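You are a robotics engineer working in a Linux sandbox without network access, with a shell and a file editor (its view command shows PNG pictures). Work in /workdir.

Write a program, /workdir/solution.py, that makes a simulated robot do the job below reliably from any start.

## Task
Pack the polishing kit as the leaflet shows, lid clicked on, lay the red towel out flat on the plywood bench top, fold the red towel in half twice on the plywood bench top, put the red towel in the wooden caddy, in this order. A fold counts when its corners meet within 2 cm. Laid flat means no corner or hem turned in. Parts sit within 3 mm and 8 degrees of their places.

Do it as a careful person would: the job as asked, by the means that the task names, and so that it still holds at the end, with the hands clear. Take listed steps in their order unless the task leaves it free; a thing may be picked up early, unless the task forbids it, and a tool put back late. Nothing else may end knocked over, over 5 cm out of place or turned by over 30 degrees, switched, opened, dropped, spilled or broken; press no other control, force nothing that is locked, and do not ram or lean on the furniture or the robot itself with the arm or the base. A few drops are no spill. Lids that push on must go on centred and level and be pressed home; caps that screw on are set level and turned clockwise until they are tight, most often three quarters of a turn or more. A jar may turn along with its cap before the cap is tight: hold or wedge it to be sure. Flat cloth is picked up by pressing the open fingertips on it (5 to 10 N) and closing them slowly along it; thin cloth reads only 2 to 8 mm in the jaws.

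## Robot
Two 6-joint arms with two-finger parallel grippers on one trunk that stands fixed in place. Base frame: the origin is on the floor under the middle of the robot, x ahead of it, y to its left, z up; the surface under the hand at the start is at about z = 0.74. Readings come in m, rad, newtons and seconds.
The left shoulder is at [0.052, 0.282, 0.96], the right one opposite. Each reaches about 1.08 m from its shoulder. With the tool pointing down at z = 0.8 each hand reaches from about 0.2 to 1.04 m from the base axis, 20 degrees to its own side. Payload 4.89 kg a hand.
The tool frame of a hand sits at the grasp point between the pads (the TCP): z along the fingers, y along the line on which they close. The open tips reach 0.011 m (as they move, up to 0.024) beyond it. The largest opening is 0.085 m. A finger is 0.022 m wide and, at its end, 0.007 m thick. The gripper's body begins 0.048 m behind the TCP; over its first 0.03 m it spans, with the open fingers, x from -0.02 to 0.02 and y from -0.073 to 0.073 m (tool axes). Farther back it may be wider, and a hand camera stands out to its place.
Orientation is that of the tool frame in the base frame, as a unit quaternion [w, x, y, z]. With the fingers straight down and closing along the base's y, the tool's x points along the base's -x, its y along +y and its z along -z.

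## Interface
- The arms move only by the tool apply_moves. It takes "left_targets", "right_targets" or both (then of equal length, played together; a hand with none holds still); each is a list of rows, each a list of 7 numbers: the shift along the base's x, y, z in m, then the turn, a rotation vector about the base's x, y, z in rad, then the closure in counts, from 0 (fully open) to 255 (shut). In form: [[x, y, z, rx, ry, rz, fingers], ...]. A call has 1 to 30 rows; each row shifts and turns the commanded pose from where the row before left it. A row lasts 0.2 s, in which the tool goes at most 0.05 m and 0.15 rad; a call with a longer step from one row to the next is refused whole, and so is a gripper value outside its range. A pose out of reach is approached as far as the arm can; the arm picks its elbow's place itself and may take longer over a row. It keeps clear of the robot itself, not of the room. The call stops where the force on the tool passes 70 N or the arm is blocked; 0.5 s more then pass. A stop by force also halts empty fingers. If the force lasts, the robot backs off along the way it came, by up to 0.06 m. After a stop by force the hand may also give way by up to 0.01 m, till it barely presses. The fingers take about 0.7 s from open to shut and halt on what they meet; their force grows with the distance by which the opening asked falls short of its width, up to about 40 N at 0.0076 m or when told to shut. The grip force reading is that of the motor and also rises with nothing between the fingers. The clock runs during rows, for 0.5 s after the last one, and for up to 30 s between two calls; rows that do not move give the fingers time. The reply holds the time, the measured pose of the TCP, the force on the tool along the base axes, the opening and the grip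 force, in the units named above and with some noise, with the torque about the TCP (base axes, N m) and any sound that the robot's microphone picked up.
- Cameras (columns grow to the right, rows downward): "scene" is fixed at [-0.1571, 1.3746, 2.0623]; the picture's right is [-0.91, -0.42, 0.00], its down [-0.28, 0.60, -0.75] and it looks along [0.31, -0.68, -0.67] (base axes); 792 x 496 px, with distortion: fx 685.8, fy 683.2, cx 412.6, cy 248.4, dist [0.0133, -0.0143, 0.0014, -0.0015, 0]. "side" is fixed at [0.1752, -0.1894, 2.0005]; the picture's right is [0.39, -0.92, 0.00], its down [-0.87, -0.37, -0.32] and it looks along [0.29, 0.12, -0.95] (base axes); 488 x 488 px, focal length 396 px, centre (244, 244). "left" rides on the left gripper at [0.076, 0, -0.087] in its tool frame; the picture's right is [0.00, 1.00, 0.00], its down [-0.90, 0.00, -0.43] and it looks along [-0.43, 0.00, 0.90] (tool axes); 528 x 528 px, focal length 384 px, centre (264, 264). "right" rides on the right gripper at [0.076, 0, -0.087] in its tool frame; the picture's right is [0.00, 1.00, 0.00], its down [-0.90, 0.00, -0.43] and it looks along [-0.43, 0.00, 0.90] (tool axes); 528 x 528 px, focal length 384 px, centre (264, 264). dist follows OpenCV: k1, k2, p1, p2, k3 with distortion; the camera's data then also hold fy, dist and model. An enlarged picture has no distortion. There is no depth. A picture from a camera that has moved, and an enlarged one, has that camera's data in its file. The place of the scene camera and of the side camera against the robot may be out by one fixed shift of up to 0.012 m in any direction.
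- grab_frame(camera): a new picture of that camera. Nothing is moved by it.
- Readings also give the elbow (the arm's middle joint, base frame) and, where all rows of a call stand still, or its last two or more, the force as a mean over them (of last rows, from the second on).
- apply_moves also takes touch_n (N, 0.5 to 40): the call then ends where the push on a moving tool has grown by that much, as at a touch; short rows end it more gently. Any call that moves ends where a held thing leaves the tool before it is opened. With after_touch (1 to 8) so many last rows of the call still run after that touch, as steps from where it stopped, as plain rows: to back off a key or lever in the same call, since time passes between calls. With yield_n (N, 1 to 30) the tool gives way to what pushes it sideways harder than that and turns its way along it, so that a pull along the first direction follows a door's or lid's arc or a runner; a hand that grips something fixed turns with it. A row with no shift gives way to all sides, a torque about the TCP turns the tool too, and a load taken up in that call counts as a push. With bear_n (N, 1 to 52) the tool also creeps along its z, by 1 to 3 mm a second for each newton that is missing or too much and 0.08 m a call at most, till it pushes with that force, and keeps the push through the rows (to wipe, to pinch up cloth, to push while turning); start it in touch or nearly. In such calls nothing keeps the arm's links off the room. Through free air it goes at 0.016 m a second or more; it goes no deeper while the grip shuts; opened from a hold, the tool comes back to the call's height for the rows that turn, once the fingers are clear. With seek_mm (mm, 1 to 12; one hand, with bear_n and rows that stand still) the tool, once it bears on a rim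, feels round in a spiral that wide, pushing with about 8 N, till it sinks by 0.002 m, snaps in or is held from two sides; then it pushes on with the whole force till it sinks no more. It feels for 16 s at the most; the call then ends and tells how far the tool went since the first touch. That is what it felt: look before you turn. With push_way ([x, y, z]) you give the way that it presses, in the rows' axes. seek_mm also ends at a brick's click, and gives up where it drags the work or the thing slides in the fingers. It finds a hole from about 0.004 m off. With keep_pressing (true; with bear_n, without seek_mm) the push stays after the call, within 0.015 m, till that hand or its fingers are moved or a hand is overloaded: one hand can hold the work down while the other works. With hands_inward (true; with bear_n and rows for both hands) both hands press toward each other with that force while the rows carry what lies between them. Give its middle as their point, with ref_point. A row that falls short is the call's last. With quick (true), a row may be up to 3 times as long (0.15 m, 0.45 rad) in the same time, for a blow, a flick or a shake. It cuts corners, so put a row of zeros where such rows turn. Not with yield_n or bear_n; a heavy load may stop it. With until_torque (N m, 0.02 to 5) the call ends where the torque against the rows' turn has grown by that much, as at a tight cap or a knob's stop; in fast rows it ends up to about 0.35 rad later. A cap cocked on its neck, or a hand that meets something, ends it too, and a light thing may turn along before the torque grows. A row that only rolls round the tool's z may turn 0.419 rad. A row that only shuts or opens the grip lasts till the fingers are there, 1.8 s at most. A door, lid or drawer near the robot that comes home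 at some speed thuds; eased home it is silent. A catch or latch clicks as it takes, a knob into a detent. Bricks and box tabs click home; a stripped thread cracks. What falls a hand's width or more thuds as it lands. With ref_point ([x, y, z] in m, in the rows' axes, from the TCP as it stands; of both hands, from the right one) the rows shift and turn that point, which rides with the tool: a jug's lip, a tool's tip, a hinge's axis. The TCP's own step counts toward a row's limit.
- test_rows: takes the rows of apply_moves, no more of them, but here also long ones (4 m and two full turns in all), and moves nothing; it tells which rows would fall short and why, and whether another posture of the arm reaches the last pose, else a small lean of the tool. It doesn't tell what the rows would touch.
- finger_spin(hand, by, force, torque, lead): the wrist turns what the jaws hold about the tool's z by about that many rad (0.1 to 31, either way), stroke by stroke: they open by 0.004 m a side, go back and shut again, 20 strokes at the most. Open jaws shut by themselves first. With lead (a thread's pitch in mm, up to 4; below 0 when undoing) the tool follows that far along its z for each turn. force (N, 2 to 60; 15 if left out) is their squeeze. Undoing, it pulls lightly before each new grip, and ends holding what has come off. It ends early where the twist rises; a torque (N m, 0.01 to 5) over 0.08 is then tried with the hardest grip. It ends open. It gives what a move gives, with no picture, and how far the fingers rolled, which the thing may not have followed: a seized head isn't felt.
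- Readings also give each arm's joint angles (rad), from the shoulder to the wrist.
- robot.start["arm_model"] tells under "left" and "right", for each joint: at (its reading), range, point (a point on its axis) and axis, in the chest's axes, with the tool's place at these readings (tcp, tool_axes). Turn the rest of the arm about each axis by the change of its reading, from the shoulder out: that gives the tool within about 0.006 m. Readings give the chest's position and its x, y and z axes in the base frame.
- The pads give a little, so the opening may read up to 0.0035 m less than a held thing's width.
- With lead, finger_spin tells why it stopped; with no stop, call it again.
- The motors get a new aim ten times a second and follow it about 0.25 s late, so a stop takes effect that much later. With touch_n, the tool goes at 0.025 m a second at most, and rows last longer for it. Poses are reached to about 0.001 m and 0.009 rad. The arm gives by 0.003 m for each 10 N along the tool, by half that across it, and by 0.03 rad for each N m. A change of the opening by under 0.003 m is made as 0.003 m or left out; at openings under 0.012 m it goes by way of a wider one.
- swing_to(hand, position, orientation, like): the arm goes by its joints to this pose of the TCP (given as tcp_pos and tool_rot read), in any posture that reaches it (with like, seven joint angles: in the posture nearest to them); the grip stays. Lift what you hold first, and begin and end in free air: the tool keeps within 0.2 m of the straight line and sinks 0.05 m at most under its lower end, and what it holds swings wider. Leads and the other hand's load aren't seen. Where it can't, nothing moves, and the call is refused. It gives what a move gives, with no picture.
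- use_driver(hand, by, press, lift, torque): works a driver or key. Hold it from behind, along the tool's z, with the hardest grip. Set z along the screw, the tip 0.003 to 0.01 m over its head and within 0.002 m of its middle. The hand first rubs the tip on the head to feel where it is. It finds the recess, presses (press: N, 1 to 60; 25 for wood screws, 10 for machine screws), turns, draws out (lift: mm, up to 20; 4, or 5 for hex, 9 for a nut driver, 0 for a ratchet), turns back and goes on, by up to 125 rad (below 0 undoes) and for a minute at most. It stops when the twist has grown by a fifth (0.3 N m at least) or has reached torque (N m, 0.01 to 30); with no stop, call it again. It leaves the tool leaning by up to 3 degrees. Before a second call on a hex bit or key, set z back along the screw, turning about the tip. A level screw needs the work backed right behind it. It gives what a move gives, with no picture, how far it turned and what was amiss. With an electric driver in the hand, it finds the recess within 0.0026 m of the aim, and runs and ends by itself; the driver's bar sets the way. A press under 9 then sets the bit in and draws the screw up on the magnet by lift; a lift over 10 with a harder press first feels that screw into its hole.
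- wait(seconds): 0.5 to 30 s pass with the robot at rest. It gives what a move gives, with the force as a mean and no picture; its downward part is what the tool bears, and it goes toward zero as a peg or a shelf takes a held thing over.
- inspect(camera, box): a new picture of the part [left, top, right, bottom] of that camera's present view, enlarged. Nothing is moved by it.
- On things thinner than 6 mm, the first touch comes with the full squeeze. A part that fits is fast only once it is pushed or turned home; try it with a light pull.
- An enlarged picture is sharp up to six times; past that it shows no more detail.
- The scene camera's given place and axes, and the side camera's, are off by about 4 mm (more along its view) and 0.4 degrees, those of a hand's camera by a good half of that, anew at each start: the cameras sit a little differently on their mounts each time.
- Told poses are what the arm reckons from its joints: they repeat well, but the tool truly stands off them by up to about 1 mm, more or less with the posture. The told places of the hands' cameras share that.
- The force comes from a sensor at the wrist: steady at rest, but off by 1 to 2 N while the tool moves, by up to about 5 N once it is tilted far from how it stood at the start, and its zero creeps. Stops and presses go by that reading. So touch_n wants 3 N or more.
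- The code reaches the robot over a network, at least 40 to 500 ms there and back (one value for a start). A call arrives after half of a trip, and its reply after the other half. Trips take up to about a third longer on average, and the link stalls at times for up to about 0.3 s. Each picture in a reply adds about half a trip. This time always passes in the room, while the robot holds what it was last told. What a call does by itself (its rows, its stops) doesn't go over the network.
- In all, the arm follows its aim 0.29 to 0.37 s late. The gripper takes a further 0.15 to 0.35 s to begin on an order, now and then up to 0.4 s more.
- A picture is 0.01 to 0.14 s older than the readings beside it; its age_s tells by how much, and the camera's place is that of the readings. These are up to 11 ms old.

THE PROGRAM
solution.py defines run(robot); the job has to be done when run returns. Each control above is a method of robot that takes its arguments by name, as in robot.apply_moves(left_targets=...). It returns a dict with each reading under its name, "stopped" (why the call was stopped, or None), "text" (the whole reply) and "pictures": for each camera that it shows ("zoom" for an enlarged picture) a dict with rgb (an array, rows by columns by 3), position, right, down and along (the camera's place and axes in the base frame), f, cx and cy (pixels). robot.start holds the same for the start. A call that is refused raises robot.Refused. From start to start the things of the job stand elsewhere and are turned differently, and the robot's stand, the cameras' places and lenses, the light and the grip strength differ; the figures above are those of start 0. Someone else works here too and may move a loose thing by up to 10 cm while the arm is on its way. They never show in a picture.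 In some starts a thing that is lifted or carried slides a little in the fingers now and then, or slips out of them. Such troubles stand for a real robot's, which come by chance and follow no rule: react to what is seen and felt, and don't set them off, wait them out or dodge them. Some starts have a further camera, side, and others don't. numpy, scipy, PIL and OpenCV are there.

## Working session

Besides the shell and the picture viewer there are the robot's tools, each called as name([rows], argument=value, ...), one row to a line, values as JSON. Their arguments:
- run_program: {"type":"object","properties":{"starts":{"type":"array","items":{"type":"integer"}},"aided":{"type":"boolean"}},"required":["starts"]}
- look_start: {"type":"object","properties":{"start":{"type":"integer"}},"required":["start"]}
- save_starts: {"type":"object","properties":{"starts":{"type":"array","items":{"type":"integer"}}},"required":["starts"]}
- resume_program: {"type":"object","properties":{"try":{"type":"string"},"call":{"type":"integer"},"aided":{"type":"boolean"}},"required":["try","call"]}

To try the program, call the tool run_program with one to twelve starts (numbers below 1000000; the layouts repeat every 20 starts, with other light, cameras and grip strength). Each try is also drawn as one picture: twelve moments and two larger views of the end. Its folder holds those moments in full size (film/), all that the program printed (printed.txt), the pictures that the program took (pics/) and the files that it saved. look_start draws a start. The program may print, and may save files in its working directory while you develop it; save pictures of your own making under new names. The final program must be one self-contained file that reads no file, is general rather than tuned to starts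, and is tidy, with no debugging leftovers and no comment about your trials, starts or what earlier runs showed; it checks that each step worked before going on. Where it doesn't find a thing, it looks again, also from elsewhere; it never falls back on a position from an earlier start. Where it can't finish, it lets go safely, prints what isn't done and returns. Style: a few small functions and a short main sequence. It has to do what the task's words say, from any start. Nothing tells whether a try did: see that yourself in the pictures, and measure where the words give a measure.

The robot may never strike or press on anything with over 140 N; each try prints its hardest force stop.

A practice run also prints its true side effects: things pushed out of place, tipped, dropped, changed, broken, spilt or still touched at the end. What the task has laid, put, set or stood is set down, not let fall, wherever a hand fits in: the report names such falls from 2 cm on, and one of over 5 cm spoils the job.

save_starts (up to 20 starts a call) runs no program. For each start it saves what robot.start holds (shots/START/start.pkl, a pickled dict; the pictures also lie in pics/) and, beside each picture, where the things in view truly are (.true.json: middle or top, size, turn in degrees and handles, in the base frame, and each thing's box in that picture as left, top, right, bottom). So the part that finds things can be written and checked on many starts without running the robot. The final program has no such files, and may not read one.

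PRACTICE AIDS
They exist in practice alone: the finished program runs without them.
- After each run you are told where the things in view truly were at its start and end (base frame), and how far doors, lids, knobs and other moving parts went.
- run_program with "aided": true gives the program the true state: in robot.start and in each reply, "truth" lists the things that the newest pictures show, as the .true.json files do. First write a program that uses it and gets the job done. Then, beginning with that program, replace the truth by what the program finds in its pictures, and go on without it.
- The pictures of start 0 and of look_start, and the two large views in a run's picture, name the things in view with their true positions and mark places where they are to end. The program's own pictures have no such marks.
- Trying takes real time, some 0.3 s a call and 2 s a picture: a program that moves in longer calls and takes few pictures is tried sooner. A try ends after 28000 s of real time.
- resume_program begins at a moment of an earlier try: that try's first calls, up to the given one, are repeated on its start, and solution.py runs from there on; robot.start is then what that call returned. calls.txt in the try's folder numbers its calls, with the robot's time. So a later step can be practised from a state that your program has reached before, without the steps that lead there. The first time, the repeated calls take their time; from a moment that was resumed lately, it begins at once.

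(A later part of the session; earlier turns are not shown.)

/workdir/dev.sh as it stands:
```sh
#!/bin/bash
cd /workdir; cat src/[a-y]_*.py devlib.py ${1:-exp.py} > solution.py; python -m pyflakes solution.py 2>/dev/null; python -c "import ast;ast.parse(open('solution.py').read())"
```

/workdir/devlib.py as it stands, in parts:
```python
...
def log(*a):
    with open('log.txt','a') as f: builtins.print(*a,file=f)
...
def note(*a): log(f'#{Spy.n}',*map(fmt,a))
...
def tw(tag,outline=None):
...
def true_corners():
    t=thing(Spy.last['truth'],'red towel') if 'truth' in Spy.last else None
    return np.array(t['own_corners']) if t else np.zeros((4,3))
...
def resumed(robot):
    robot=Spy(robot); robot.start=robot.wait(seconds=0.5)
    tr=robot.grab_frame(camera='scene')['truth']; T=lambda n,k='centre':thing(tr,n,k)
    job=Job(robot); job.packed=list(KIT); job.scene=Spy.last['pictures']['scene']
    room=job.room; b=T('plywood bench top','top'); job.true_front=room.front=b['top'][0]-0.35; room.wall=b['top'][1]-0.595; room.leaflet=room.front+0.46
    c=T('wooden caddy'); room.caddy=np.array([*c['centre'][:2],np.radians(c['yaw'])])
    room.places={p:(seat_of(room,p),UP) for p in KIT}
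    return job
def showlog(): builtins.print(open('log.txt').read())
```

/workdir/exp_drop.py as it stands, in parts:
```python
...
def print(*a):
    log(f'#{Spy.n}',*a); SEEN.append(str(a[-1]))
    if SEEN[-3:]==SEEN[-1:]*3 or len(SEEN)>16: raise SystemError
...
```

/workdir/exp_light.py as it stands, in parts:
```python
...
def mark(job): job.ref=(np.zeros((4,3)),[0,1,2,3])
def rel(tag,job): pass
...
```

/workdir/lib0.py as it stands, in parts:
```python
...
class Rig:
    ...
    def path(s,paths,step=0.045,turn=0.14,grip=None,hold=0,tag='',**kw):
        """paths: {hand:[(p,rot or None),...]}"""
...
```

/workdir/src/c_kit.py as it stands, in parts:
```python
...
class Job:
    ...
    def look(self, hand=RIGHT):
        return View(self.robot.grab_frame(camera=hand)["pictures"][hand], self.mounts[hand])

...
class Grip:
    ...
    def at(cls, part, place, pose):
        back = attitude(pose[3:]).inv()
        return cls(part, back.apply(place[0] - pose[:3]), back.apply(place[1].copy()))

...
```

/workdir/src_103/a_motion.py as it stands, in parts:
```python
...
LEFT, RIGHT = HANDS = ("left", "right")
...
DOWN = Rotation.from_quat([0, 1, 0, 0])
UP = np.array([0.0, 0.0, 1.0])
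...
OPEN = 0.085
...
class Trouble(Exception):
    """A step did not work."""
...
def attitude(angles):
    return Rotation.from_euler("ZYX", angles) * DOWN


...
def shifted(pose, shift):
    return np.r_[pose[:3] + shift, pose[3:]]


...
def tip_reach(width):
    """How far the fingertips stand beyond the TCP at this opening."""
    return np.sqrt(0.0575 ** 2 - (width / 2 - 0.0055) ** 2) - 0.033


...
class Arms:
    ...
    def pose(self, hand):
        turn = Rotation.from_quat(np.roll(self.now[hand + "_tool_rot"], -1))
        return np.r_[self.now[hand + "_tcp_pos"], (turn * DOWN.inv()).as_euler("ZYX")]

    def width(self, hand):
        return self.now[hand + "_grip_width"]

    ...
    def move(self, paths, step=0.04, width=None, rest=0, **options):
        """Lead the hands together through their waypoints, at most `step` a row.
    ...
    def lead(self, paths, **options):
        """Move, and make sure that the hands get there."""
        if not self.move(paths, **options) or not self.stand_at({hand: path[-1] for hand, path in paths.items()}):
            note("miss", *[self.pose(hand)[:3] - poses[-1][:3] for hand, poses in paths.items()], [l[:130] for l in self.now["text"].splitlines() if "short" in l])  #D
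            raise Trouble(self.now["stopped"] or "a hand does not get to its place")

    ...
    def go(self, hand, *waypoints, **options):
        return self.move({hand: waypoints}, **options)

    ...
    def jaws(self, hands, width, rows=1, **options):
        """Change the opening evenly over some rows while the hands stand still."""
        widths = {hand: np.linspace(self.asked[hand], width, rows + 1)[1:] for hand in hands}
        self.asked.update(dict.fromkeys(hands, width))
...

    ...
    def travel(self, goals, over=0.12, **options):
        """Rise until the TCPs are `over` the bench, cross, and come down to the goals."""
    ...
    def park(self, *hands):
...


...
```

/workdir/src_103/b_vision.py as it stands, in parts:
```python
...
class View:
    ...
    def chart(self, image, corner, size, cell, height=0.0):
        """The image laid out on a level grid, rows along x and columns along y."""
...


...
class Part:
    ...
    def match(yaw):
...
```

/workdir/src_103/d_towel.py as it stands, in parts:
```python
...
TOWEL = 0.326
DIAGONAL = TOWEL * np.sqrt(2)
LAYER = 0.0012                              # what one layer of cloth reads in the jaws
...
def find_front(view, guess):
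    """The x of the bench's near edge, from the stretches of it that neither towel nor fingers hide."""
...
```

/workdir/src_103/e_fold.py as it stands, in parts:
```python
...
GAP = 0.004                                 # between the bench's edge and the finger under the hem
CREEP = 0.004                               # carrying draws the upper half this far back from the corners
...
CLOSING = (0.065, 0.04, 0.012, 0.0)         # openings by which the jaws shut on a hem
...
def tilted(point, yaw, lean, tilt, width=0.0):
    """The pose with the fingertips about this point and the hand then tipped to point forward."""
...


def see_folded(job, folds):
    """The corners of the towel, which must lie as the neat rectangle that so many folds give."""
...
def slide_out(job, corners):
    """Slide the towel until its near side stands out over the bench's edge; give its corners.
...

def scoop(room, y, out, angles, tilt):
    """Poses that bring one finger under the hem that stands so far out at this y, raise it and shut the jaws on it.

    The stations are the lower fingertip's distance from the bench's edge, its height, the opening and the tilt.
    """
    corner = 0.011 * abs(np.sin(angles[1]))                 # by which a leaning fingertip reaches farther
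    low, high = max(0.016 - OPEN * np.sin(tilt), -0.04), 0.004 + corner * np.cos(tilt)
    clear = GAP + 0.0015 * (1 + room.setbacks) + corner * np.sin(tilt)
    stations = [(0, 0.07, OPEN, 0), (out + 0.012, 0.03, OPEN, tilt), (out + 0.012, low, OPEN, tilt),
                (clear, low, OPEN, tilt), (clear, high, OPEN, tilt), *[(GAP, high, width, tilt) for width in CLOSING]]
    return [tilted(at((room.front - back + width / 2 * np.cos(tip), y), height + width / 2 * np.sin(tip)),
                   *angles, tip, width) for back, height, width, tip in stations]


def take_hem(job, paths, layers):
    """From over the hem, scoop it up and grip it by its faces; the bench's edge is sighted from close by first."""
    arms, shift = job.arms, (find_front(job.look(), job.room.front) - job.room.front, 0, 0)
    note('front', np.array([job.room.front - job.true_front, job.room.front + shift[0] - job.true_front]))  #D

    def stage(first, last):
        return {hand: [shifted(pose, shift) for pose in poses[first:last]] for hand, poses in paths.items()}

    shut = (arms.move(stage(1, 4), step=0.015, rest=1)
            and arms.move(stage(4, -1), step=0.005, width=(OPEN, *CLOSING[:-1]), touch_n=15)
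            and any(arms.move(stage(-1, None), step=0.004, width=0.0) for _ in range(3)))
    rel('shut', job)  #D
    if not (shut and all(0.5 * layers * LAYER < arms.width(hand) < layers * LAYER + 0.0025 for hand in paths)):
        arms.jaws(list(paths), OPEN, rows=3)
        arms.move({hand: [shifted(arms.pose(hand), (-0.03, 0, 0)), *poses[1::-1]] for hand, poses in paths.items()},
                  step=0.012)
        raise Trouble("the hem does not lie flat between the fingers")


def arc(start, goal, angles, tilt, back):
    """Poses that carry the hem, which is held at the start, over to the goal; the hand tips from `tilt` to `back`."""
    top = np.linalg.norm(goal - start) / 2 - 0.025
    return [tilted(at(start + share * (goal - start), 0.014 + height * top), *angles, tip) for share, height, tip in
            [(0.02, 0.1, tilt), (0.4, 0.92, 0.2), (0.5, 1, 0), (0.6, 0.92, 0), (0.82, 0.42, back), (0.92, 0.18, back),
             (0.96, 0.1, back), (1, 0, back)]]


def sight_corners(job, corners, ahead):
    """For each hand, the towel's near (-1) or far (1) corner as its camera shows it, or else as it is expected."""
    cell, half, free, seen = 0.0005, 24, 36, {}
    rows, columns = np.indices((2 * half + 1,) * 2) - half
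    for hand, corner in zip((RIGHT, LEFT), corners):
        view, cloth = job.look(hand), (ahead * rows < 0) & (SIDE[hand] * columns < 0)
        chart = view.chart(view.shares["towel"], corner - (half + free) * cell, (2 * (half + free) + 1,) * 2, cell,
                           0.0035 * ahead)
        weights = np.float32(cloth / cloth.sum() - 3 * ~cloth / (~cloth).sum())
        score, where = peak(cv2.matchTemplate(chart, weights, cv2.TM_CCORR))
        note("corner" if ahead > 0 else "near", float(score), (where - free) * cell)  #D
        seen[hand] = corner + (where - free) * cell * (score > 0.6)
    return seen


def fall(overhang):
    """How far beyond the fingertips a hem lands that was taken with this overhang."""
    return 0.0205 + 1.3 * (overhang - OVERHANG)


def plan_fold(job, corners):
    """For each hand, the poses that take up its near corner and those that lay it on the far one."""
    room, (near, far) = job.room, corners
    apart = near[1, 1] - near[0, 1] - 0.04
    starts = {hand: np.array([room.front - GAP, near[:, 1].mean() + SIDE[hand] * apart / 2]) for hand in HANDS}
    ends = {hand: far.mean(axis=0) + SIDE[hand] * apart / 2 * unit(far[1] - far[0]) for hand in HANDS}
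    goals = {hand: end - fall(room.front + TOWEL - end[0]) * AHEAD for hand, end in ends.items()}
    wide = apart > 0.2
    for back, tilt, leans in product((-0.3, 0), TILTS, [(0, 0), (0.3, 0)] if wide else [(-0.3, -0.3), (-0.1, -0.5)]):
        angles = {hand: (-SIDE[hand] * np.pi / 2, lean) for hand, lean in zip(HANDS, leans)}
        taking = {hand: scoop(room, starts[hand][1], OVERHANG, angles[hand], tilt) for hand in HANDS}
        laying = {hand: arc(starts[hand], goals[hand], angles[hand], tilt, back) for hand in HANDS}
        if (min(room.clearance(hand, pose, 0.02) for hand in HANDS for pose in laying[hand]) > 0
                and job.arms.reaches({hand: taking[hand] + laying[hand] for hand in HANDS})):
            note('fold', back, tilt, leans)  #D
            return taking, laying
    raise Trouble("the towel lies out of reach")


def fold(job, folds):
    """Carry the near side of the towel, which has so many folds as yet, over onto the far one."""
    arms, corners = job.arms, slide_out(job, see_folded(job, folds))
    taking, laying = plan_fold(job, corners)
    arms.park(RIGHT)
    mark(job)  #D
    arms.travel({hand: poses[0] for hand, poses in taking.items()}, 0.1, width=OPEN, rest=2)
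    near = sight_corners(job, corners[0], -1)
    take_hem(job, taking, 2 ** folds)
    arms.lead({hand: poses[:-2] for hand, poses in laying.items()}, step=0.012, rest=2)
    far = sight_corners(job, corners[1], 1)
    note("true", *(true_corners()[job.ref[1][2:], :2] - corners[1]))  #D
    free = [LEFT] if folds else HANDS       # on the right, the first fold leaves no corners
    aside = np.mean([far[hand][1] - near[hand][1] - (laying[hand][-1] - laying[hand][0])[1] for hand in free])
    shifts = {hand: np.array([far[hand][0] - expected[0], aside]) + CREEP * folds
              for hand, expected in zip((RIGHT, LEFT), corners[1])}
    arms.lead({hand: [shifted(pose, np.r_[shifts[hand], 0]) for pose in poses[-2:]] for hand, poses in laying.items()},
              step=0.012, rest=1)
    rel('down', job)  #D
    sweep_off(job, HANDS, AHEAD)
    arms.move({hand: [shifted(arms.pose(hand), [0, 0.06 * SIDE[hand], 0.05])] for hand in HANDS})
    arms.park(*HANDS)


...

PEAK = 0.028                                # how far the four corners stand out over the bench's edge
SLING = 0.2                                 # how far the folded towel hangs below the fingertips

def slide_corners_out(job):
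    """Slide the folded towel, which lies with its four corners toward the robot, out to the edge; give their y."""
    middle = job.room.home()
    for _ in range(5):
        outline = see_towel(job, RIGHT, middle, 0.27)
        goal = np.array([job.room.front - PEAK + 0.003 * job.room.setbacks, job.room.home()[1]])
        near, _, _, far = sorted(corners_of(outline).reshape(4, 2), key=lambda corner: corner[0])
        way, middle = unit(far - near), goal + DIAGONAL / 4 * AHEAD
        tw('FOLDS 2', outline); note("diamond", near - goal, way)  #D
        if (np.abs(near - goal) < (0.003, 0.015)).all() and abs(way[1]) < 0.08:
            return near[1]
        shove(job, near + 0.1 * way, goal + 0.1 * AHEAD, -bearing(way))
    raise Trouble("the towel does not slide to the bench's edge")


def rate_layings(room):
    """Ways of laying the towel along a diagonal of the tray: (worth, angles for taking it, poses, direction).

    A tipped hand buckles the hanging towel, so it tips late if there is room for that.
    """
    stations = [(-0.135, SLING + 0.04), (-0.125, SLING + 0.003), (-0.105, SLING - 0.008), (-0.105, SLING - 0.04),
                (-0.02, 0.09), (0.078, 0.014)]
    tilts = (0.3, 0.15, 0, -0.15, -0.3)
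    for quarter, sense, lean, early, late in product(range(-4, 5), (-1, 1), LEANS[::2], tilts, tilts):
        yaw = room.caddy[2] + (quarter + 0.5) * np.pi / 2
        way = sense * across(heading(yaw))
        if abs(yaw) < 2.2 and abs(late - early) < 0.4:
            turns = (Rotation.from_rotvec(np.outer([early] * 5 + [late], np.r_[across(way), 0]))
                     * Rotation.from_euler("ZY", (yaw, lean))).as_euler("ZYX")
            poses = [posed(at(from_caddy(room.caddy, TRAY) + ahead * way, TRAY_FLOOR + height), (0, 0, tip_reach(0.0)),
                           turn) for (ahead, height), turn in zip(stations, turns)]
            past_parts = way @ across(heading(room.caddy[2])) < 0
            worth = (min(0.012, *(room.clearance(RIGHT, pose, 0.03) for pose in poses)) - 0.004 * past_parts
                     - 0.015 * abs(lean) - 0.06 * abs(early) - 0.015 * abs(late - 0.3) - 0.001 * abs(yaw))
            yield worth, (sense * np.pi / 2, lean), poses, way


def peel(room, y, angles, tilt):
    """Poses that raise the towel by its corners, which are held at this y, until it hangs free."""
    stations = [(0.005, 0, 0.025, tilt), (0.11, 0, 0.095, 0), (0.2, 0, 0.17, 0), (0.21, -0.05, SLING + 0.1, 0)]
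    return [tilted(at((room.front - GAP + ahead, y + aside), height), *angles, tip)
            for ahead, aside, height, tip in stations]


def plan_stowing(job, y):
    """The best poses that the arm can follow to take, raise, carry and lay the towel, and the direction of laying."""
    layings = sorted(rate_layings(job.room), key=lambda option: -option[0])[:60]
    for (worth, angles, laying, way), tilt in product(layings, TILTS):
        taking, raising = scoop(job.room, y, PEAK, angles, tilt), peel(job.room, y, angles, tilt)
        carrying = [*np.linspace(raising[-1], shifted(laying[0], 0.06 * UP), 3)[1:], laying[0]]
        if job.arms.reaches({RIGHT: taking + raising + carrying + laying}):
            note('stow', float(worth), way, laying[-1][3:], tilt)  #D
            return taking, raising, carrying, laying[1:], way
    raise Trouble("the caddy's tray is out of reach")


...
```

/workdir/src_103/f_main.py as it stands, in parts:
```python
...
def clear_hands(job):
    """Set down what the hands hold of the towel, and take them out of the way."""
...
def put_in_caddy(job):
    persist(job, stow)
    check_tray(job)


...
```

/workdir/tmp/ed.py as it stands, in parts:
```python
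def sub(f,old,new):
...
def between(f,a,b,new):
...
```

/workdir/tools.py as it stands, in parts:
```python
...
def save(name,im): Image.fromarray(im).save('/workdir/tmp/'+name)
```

```bash
cd /workdir; cat > tmp/f3.py <<'E'
import glob,re,sys,numpy as np
np.set_printoptions(precision=2,suppress=True,linewidth=170)
V=lambda s:[np.array(x.split(),float) for x in re.findall(r'\[([^\]]*)\]',s)]
for F in (1,2):
  rows=[];names=[]
  for r in sorted(sum((glob.glob(f'/workdir/runs/{p}*') for p in sys.argv[1:]),[])):
    try:
        L=open(r+'/log.txt').read().split('\n')
        i=[k for k,l in enumerate(L) if 'FOLDS %d'%F in l and 'GAP' in l][0]
        g=np.array(eval(re.search(r'GAP \d+ (.*)',L[i]).group(1))); pre=L[:i]
        last=lambda key:[l for l in pre if re.match(r'#\d+ '+key,l)]
        tilt=float(last('fold ')[-1].split(' ')[3]); ov=V(last('overhang')[-1]); fr=V(last('front')[-1])[0]
        far=np.array([V(l)[0][0] for l in last('corner')[-2:]]); tr=np.array([v[0] for v in V(last('true')[-1])])
        e=g[:,0].mean() if F==1 else g[1:,0].mean()-g[0,0]/2
        if int(r.split('/')[-1][:3])>=97: e+=1.3*(ov[0].mean()-21)+(20.5-20.5)
        rows.append((e,ov[0].mean(),fr[1]-fr[0],far.mean(),tilt,ov[1][:2].mean(),fr[0],fr[1],tr.mean(),far[0],far[1],*(far-tr))); names.append(r[-11:])
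    except Exception as e: pass
  R=np.array(rows); print('fold',F,len(R),'\n mean',R.mean(0),'\n sd',R.std(0))
  for y in (0,5):
   for cols in ([1],[1,2],[1,3],[1,2,3],[1,2,3,4],[1,2,9,10],[5],[1,6],[1,6,3],[1,6,8],[1,6,8,4]):
    A=np.c_[np.ones(len(R)),R[:,cols]-R[:,cols].mean(0)]; c=np.linalg.lstsq(A,R[:,y],rcond=None)[0]; print('e' if y==0 else 'trueov',cols,c,'res',(R[:,y]-A@c).std().round(2))
E
python tmp/f3.py 082 083 091 097; grep -n "fall\|0.0205\|LAND" src_083/e_fold.py src_086/e_fold.py | head
```

```text
fold 1 44 
 mean [-0.66 20.6   0.33  0.76  0.83 17.53  0.53  0.86  0.82  0.27  1.26 -0.46  0.35] 
 sd [3.56 1.35 0.9  2.41 0.13 1.56 1.59 1.01 2.24 2.75 3.07 1.04 1.92]
e [1] [-0.66  1.78] res 2.63
e [1, 2] [-0.66  1.85  0.81] res 2.53
e [1, 3] [-0.66  1.73 -0.38] res 2.46
e [1, 2, 3] [-0.66  1.8   0.94 -0.42] res 2.32
e [1, 2, 3, 4] [-0.66  1.8   0.93 -0.45  1.05] res 2.31
e [1, 2, 9, 10] [-0.66  1.81  0.94 -0.2  -0.22] res 2.32
e [5] [-0.66  1.58] res 2.56
e [1, 6] [-0.66  1.8  -0.15] res 2.62
e [1, 6, 3] [-0.66  1.76 -0.18 -0.39] res 2.45
e [1, 6, 8] [-0.66  1.55 -0.2  -0.7 ] res 2.13
e [1, 6, 8, 4] [-0.66  1.53 -0.17 -0.78  3.63] res 2.09
trueov [1] [17.53  0.62] res 1.32
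trueov [1, 2] [17.53  0.66  0.43] res 1.26
trueov [1, 3] [17.53  0.6  -0.18] res 1.25
trueov [1, 2, 3] [17.53  0.64  0.49 -0.2 ] res 1.17
trueov [1, 2, 3, 4] [17.53  0.64  0.47 -0.23  1.31] res 1.16
trueov [1, 2, 9, 10] [17.53  0.78  0.52  0.06 -0.24] res 1.08
trueov [5] [17.53  1.  ] res 0.0
trueov [1, 6] [17.53  0.69 -0.38] res 1.18
trueov [1, 6, 3] [17.53  0.67 -0.4  -0.19] res 1.08
trueov [1, 6, 8] [17.53  0.6  -0.4  -0.24] res 1.05
trueov [1, 6, 8, 4] [17.53  0.6  -0.39 -0.27  1.19] res 1.04
fold 2 43 
 mean [ 1.96 19.92  0.24 -0.64  0.83 15.91  0.58  0.83 -9.93 -0.75 -0.53 -2.35 20.93] 
 sd [ 3.32  1.4   0.91  2.74  0.19  1.94  1.46  0.92  9.65  3.03  3.42  2.28 19.29]
e [1] [1.96 1.02] res 3.0
e [1, 2] [1.96 1.   0.14] res 3.0
e [1, 3] [ 1.96  1.12 -0.32] res 2.87
e [1, 2, 3] [ 1.96  1.07  0.85 -0.46] res 2.8
e [1, 2, 3, 4] [ 1.96  0.95  0.51 -0.01 -7.6 ] res 2.66
e [1, 2, 9, 10] [ 1.96  1.02  0.95 -0.39 -0.11] res 2.76
e [5] [1.96 0.73] res 3.0
e [1, 6] [ 1.96  1.02 -0.01] res 3.0
e [1, 6, 3] [ 1.96  1.14 -0.29 -0.38] res 2.85
e [1, 6, 8] [ 1.96  1.   -0.    0.01] res 3.0
e [1, 6, 8, 4] [ 1.96  0.94 -0.29  0.04 -8.11] res 2.64
trueov [1] [15.91  0.77] res 1.61
trueov [1, 2] [15.91  0.67  0.91] res 1.39
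trueov [1, 3] [15.91  0.77  0.01] res 1.61
trueov [1, 2, 3] [15.91  0.69  1.19 -0.19] res 1.32
trueov [1, 2, 3, 4] [15.91  0.71  1.24 -0.25  1.11] res 1.31
trueov [1, 2, 9, 10] [15.91  0.69  1.19 -0.09 -0.1 ] res 1.32
trueov [5] [15.91  1.  ] res 0.0
trueov [1, 6] [15.91  0.77 -0.75] res 1.18
trueov [1, 6, 3] [15.91  0.82 -0.88 -0.17] res 1.1
trueov [1, 6, 8] [15.91  0.82 -0.77 -0.03] res 1.14
trueov [1, 6, 8, 4] [15.91  0.81 -0.84 -0.03 -2.03] res 1.08
src_083/e_fold.py:5:FALL = 0.0205                               # how far beyond the fingertips a hem lands
src_083/e_fold.py:173:    """Let go of a hem, moving on so that it falls forward."""
src_086/e_fold.py:5:FALL = 0.0205                               # how far beyond the fingertips a hem lands
src_086/e_fold.py:173:    """Let go of a hem, moving on so that it falls forward."""
```

```bash
cd /workdir; ls runs/106_start1011/pics | grep png | tr '\n' ' '; python - <<'E'
import glob
from PIL import Image,ImageDraw
import sys; sys.path.insert(0,'/workdir/tmp')
fs=[]
for r in ['104_start1011','097_start120','091_start113','097_start136']:
    P=sorted(glob.glob(f'/workdir/runs/{r}/pics/*.png')); N={int(f.split('/')[-1][:3]):f for f in P if 'zoom' not in f and 'scene' not in f}
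    pr=[(N[n],N[n+1]) for n in N if n>100 and 'right' in N[n] and 'left' in N.get(n+1,'') and 'right' not in N.get(n+2,'')]
    fs+=[*pr[0]]
W=Image.new('RGB',(8*220,900))
for i,f in enumerate(fs):
    im=Image.open(f).convert('RGB').crop((264-27,225,264+28,450)).resize((220,900),Image.LANCZOS); ImageDraw.Draw(im).text((3,3),f[14:],fill=(0,255,255)); W.paste(im,(i*220,0))
W.save('/workdir/tmp/sheet.png')
E
```

```text
257_scene.png 258_scene.png 259_zoom.png 260_right.png 261_left.png 265_zoom.png 
```

View /workdir/tmp/sheet.png

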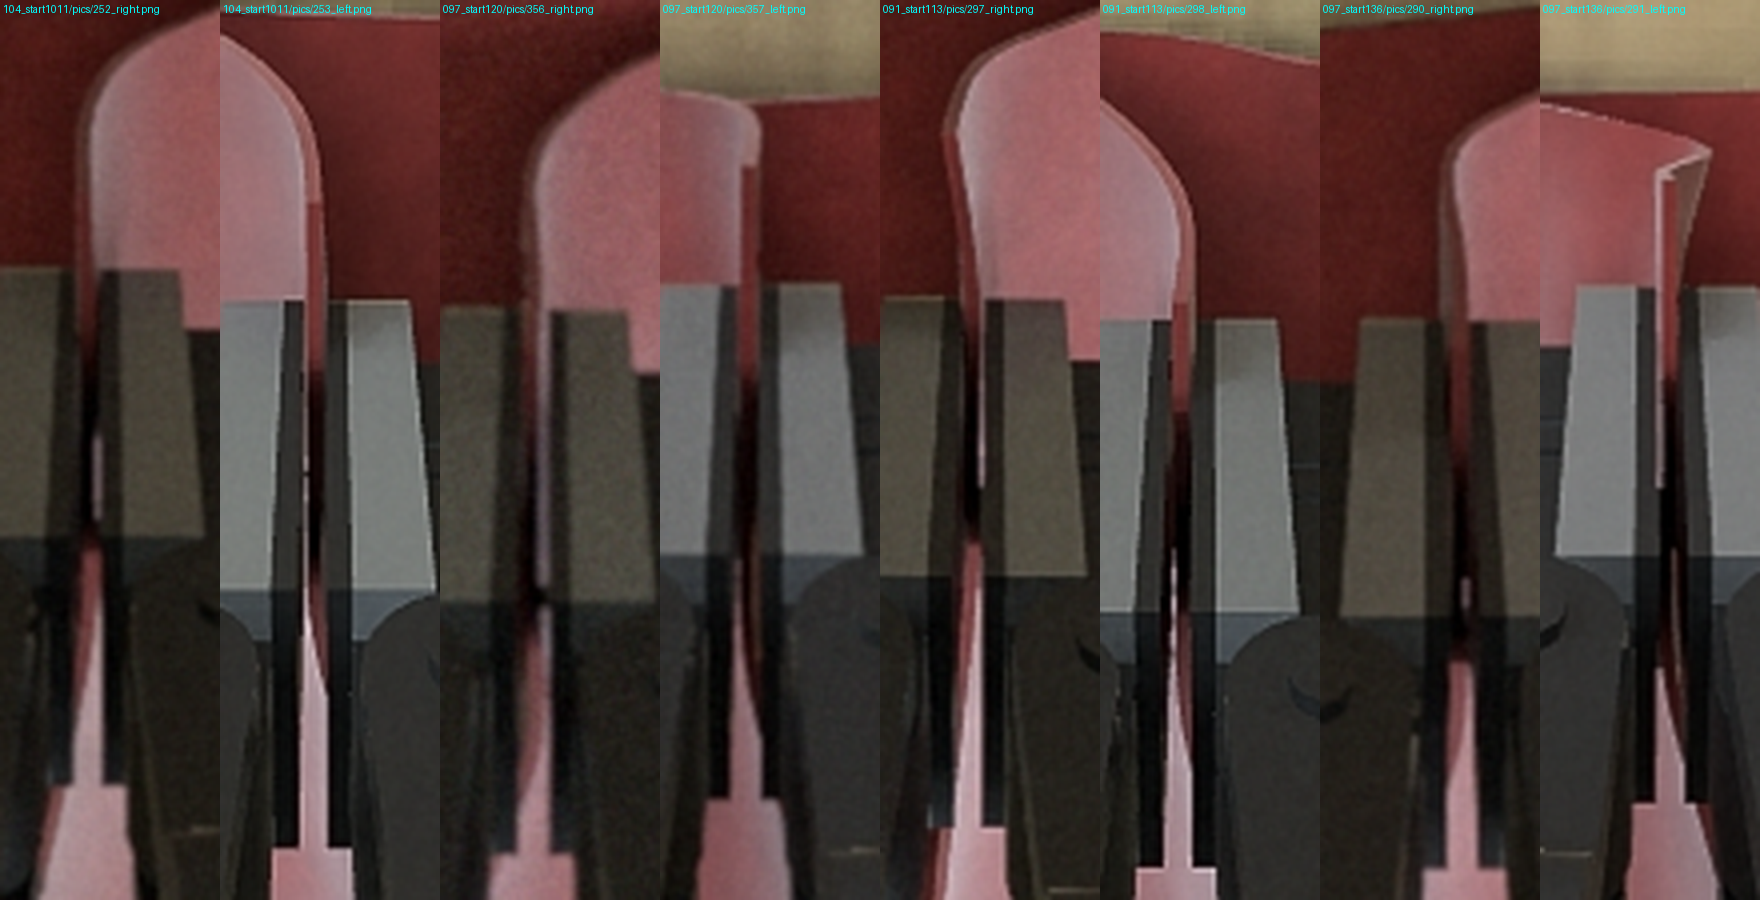

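```bash
cd /workdir; cat >> tmp/f3.py <<'E'
  for k in (1.0,1.3,1.5,1.8):
    print(k,[(w,(R[:,0]-k*(R[:,1]+w*(R[:,2]-R[:,3]))).std().round(2).item(),(R[:,0]-k*(R[:,1]-21+w*(R[:,2]-R[:,3]))).mean().round(1).item()) for w in (0,0.25,0.33,0.5)])
E
python tmp/f3.py 082 083 091 097 | grep -E "^1\.|fold"; cat tmp/ed.py; cat exp_light.py; cat final.sh
```

```text
fold 1 44 
1.0 [(0, 2.83, -0.3), (0.25, 2.63, -0.2), (0.33, 2.6, -0.1), (0.5, 2.57, -0.0)]
1.3 [(0, 2.71, -0.1), (0.25, 2.47, -0.0), (0.33, 2.44, 0.0), (0.5, 2.48, 0.1)]
1.5 [(0, 2.66, -0.1), (0.25, 2.4, 0.1), (0.33, 2.39, 0.1), (0.5, 2.48, 0.3)]
1.8 [(0, 2.63, 0.1), (0.25, 2.36, 0.2), (0.33, 2.38, 0.3), (0.5, 2.59, 0.4)]
fold 2 43 
1.0 [(0, 3.0, 3.0), (0.25, 2.85, 2.8), (0.33, 2.83, 2.7), (0.5, 2.83, 2.6)]
1.3 [(0, 3.03, 3.4), (0.25, 2.84, 3.1), (0.33, 2.83, 3.0), (0.5, 2.87, 2.8)]
1.5 [(0, 3.08, 3.6), (0.25, 2.88, 3.2), (0.33, 2.87, 3.1), (0.5, 2.95, 2.9)]
1.8 [(0, 3.19, 3.9), (0.25, 2.98, 3.5), (0.33, 2.99, 3.4), (0.5, 3.14, 3.1)]
def sub(f,old,new):
    f='/workdir/src/'+f; s=open(f).read(); assert s.count(old)==1,(f,s.count(old),old[:60]); open(f,'w').write(s.replace(old,new))
def between(f,a,b,new):
    g='/workdir/src/'+f; s=open(g).read(); i=s.index(a); j=s.index(b,i) if b else len(s); open(g,'w').write(s[:i]+new+s[j:])
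DROPS=2
def mark(job): job.ref=(np.zeros((4,3)),[0,1,2,3])
def rel(tag,job): pass
def snap(job): pass
real_carry=carry; TODROP=[]
def carry(job,goal):
    part=job.grip.part
    if part not in TODROP or job.room.level(goal)<BLOCK_TOP: return real_carry(job,goal)
    TODROP.remove(part); arms=job.arms; go=arms.go
    def cut(hand,*w,**o):
        k=int(RNG.integers(2,len(w))); w=w[:k+2]; wd=arms.asked[RIGHT]; op=arms.width(RIGHT)+0.008
        go(hand,*w,step=o['step'],width=[wd if i<k-2 else op for i in range(len(w))],rest=2); job.grip=None
        note('DROP',part,k,len(w)); return False
    arms.go=cut
    try: real_carry(job,goal)
    finally: del arms.go
def begin(job):
    tr=job.robot.start.get('truth'); b=thing(tr,'plywood bench top','top') if tr else None
    job.true_front=b['top'][0]-0.35 if b else 0
main=run
def run(robot):
    import re
    global RNG
    RNG=np.random.default_rng(int(robot.start['right_tcp_pos'][0]*1e4)+int(robot.start['pictures']['right']['rgb'].sum()))
    TODROP.extend(KIT[i] for i in RNG.choice(5,DROPS,p=[.3,.34,.12,.12,.12]))
    main(Spy(robot))
    L=open('log.txt').read().split('\n')
    builtins.print('spreads',sum('spread' in l for l in L),'slides',sum(' slid open' in l for l in L),'gaps',*[re.search(r'(FOLDS \d|TRAY)',l).group()[-1]+':'+re.search(r'GAP (\d+)',l).group(1) for l in L if re.search('(FOLDS [12]|TRAY).*GAP',l)])
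#!/bin/bash
cd /workdir; python - <<'P'
import glob
parts=[''.join(l for l in open(f) if not l.rstrip().endswith('#D')).strip('\n') for f in sorted(glob.glob('src/[a-y]_*.py'))]
open('solution.py','w').write('\n\n\n'.join(parts)+'\n')
P
python -c "import ast;ast.parse(open('solution.py').read())"; wc -l solution.py
```

```bash
cd /workdir/tmp; cat > e1.py <<'E'
from ed import *
F='e_fold.py'
between(F,'def scoop(','def arc(','''def scoop(room, y, out, angles, tilt):
    """Poses that bring one finger under the hem that stands so far out at this y, shut the jaws on it and raise it.

    The stations are the lower fingertip's distance from the bench's edge, its height, the opening and the tilt.
    """
    corner = 0.011 * abs(np.sin(angles[1]))                 # by which a leaning fingertip reaches farther
    low, high = max(0.016 - OPEN * np.sin(tilt), -0.04), 0.004 + corner * np.cos(tilt)
    clear = GAP + 0.0015 * (1 + room.setbacks) + corner * np.sin(tilt)
    stations = [(0, 0.07, OPEN, 0), (out + 0.012, 0.03, OPEN, tilt), (out + 0.012, low, OPEN, tilt),
                (clear, low, OPEN, tilt), (clear, high, OPEN, tilt), *[(GAP, high, width, tilt) for width in CLOSING],
                (0, 0.023, 0.0, tilt)]
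    return [tilted(at((room.front - back + width / 2 * np.cos(tip), y), height + width / 2 * np.sin(tip)),
                   *angles, tip, width) for back, height, width, tip in stations]


def left_behind(job, hand):
    """Whether a layer still stands out over the bench's edge below the hand that has raised the hem."""
    view, corner = job.look(hand), (job.room.front - 0.03, job.arms.pose(hand)[1] - 0.04)
    note("left", int(np.count_nonzero(view.chart(view.shares["towel"], corner, (23, 80), 0.001) > 0.5)), np.array([job.arms.width(hand)]))  #D
    return np.count_nonzero(view.chart(view.shares["towel"], corner, (23, 80), 0.001) > 0.5) > 50


def take_hem(job, paths, layers):
    """From over the hem, scoop it up and grip it by its faces; the bench's edge is sighted from close by first."""
    arms, planned = job.arms, job.room.front
    job.room.front = find_front(job.look(), planned)
    note('front', np.array([planned - job.true_front, job.room.front - job.true_front]))  #D

    def stage(steps):
        return {hand: [shifted(pose, (job.room.front - planned, 0, 0)) for pose in poses[steps]]
                for hand, poses in paths.items()}

    if (arms.move(stage(np.s_[1:4]), step=0.015, rest=1)
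            and arms.move(stage(np.s_[4:-2]), step=0.005, width=(OPEN, *CLOSING[:-1]), touch_n=15)
            and any(arms.move(stage(np.s_[-2:-1]), step=0.004, width=0.0) for _ in range(3))
            and all(0.5 * layers * LAYER < arms.width(hand) < layers * LAYER + 0.0025 for hand in paths)):
        rel('shut', job)  #D
        arms.move(stage(np.s_[-1:]), step=0.012, rest=2)
        if not any(left_behind(job, hand) for hand in paths):
            return
        arms.move(stage(np.s_[-2:-1]), step=0.008)
    arms.jaws(list(paths), OPEN, rows=3)
    arms.move({hand: [shifted(arms.pose(hand), (-0.03, 0, 0)), *poses[1::-1]] for hand, poses in paths.items()},
              step=0.012)
    raise Trouble("the hem does not lie flat between the fingers")


''')
sub(F,'''def arc(start, goal, angles, tilt, back):
    """Poses that carry the hem, which is held at the start, over to the goal; the hand tips from `tilt` to `back`."""''',
'''def arc(start, goal, angles, back):
    """Poses that carry the hem, which is held at the start, over to the goal; the hand ends tipped by `back`."""''')
sub(F,'''[(0.02, 0.1, tilt), (0.4, 0.92, 0.2), (0.5, 1, 0), (0.6, 0.92, 0), (0.82, 0.42, back), (0.92, 0.18, back),
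             (0.96, 0.1, back), (1, 0, back)]]''','''[(0.4, 0.92, 0.2), (0.5, 1, 0), (0.6, 0.92, 0), (0.82, 0.42, back), (0.92, 0.18, back), (0.96, 0.1, back),
             (1, 0, back)]]''')
sub(F,'angles[hand], tilt, back) for','angles[hand], back) for')
sub(F,'''"""For each hand, the towel's near (-1) or far (1) corner as its camera shows it, or else as it is expected."""
    cell, half, free, seen = 0.0005, 24, 36, {}''','''"""The towel's near (-1) or far (1) corners, right and left, as the hand over each sees it, or else as expected."""
    cell, half, free, seen = 0.0005, 24, 36, []''')
sub(F,'''        seen[hand] = corner + (where - free) * cell * (score > 0.6)
    return seen''','''        seen.append(corner + (where - free) * cell * (score > 0.6))
    return np.array(seen)''')
sub(F,'0.0205 + 1.3 *','0.0205 + 1.5 *')
between(F,'def fold(job','    rel(\'down\'','''def fold(job, folds):
    """Carry the near side of the towel, which has so many folds as yet, over onto the far one."""
    arms, corners = job.arms, slide_out(job, see_folded(job, folds))
    taking, laying = plan_fold(job, corners)
    planned = job.room.front + TOWEL - corners[1, :, 0]
    arms.park(RIGHT)
    mark(job)  #D
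    arms.travel({hand: poses[0] for hand, poses in taking.items()}, 0.1, width=OPEN, rest=2)
    near = sight_corners(job, corners[0], -1)
    take_hem(job, taking, 2 ** folds)
    arms.lead({hand: poses[:-2] for hand, poses in laying.items()}, step=0.012, rest=2)
    far = sight_corners(job, corners[1], 1)
    note("true", *(true_corners()[job.ref[1][2:], :2] - corners[1]))  #D
    overhang = (2 * planned + job.room.front + TOWEL - far[:, 0]) / 3       # from both sightings
    ahead = far[:, 0] - fall(overhang) - (corners[1, :, 0] - fall(planned))
    # After the first fold, the towel has free corners on the left only.
    aside = (far - near - np.diff(corners.mean(axis=1), axis=0))[folds:, 1].mean()
    arms.lead({hand: [shifted(pose, np.r_[np.array([shift, aside]) + CREEP * folds, 0]) for pose in laying[hand][-2:]]
               for hand, shift in zip((RIGHT, LEFT), ahead)}, step=0.012, rest=1)
''')
sub(F,'PEAK = 0.028 ','PEAK = 0.034 ')
sub(F,'SLING = 0.2                                 #','SLING = DIAGONAL / 2 - PEAK - 0.002         #')
sub(F,'(0.078, 0.014)','(0.106 - PEAK, 0.014)')
between(F,'def peel(','def plan_stowing','''def peel(room, y, angles):
    """Poses that raise the towel by its corners, which are held at this y, until it hangs free."""
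    return [tilted(at((room.front - GAP + ahead, y + aside), height), *angles, 0)
            for ahead, aside, height in [(0.11, 0, 0.095), (0.2, 0, 0.17), (0.21, -0.05, SLING + 0.1)]]


''')
sub(F,'peel(job.room, y, angles, tilt)','peel(job.room, y, angles)')
sub(F,'job.room.front - PEAK + 0.003 * job.room.setbacks,','job.room.front - PEAK + 0.003 * job.room.setbacks,')
E
python e1.py; cd ..; grep -n "laying\[hand\]\[-1\] - laying" src_103/e_fold.py; sed -i 's/^DROPS=2/DROPS=0/' exp_light.py
cat > exp_r.py <<'E'
def begin(job): pass
def run(robot):
    job=resumed(robot); arms=job.arms
    mark(job); p=arms.pose(RIGHT); arms.asked[RIGHT]=0.0
    R=attitude(p[3:]); along=R.apply(UP); tilt=np.arctan2(along[0],-along[2]); base=(Rotation.from_rotvec([0,tilt,0])*R*DOWN.inv()).as_euler('ZYX')
    tip=p[:3]+attitude(p[3:]).apply([0,0,tip_reach(0)])
    poses=scoop(job.room,tip[1],0.028,base[:2],tilt)
    arms.go(RIGHT,poses[-1],step=0.012,rest=2); log(left_behind(job,RIGHT)); rel('up',job)
    arms.go(RIGHT,poses[-2],step=0.008); arms.jaws([RIGHT],OPEN,rows=3); rel('open',job)
    arms.move({RIGHT: [shifted(arms.pose(RIGHT), (-0.03, 0, 0)), *poses[1::-1]]},step=0.012); job.look(); tw('after'); log(true_corners())
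    clear_hands(job); job.room.setbacks=0
    put_in_caddy(job)
    showlog()
E
./dev.sh exp_r.py
```

```text
161:    aside = np.mean([far[hand][1] - near[hand][1] - (laying[hand][-1] - laying[hand][0])[1] for hand in free])
```

resume_program(try="104_start1017", call=296, aided=true)

```text
start 1017: the program ran to its end; ended at 761 s after 40 calls; force stops 0; side effects: none; picture: runs/107_start1017/film.png
truly, at the start (base frame, m): wooden caddy middle [0.683, -0.376, 0.755], turned 18.0 degrees; wax tin middle [0.778, -0.049, 0.755], turned -3.0 degrees; round waxing brush middle [0.584, -0.07, 0.776], turned -38.0 degrees; phial of polish middle [0.485, -0.049, 0.776], turned -170.0 degrees; carnauba stick middle [0.6, -0.148, 0.765], turned -24.0 degrees; tin lid middle [0.693, -0.005, 0.745], turned 99.0 degrees; red towel middle [0.629, 0.244, 0.744], its own corners [[0.595, 0.209, 0.742], [0.524, 0.039, 0.741], [0.621, 0.285, 0.742], [0.746, 0.443, 0.741]], 68% lying open; plywood bench top top [0.79, 0.015, 0.74], turned -90.0 degrees; wooden caddy top [0.694, -0.411, 0.745], turned 18.0 degrees
truly, at the end (base frame, m): wooden caddy middle [0.682, -0.376, 0.755], turned 18.0 degrees; wax tin middle [0.574, -0.294, 0.767], turned 1.0 degrees; round waxing brush middle [0.633, -0.274, 0.788], turned -26.0 degrees; phial of polish middle [0.685, -0.257, 0.788], turned -170.0 degrees; carnauba stick middle [0.731, -0.242, 0.777], turned -20.0 degrees; tin lid middle [0.574, -0.294, 0.779], turned 99.0 degrees; red towel middle [0.699, -0.411, 0.748], its own corners [[0.598, -0.364, 0.751], [0.606, -0.362, 0.749], [0.604, -0.36, 0.746], [0.599, -0.371, 0.751]], 27% lying open; plywood bench top top [0.79, 0.015, 0.74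], turned -90.0 degrees; wooden caddy top [0.693, -0.412, 0.745], turned 18.0 degrees; leaflet middle [1.02, -0.098, 0.873], turned -91.0 degrees
#5 left 263 [2.4]
True
    up w 85.2 2.4 x [-13 -21 -13  -3] y [-4  9  2  7] z [38 -1 36 24] far moved [[5, 0], [6, -1]]
    open w 85.2 85.2 x [-24 -17 -24 -14] y [-5  7  1  6] z [5 0 4 3] far moved [[-10, 1], [-9, 0]]
#11 after open 0.270 top 19  GAP 14 [[3, -1], [-7, -6], [-7, -12]]
[[0.412 0.042 0.744]
 [0.422 0.047 0.743]
 [0.419 0.048 0.74 ]
 [0.412 0.036 0.745]]
#16 FOLDS 2 open 0.270 top 19 box 175x167 fill 0.948 area 0.262 GAP 14 [[3, -1], [-7, -6], [-7, -12]]
#16 diamond [-0.7  0.2] [ 1.   -0.01]
#20 stow -0.003 [-0.89  0.45] [ 0.98  0.38 -0.32] 1.000
#22 front [-2.5 -2. ]
    shut w 85.2 4.4 x [-20 -20 -11 -12] y [-5  1  7  7] z [22 22 15 14] far moved [[1, 0], [3, -1]]
#28 left 0 [4.]
    hang w 85.2 4.0 x [ 2  1  0 -1] y [-5  1  6  7] z [318 319 309 309] far moved [[221, -51], [223, -51]]
      hang [[-3, -7, 265], [-2, -3, 254], [-1, -1, 254], [-5, -14, 263]]
#40 TRAY open 0.270 top 21 box 172x166 fill 0.964 area 0.261 GAP 12 [[2, -2], [-6, -4], [-5, -11]]
#40 [-69.5  35.2]
```

```bash
cd /workdir; ./dev.sh exp_light.py
```

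```text
(no output)
```

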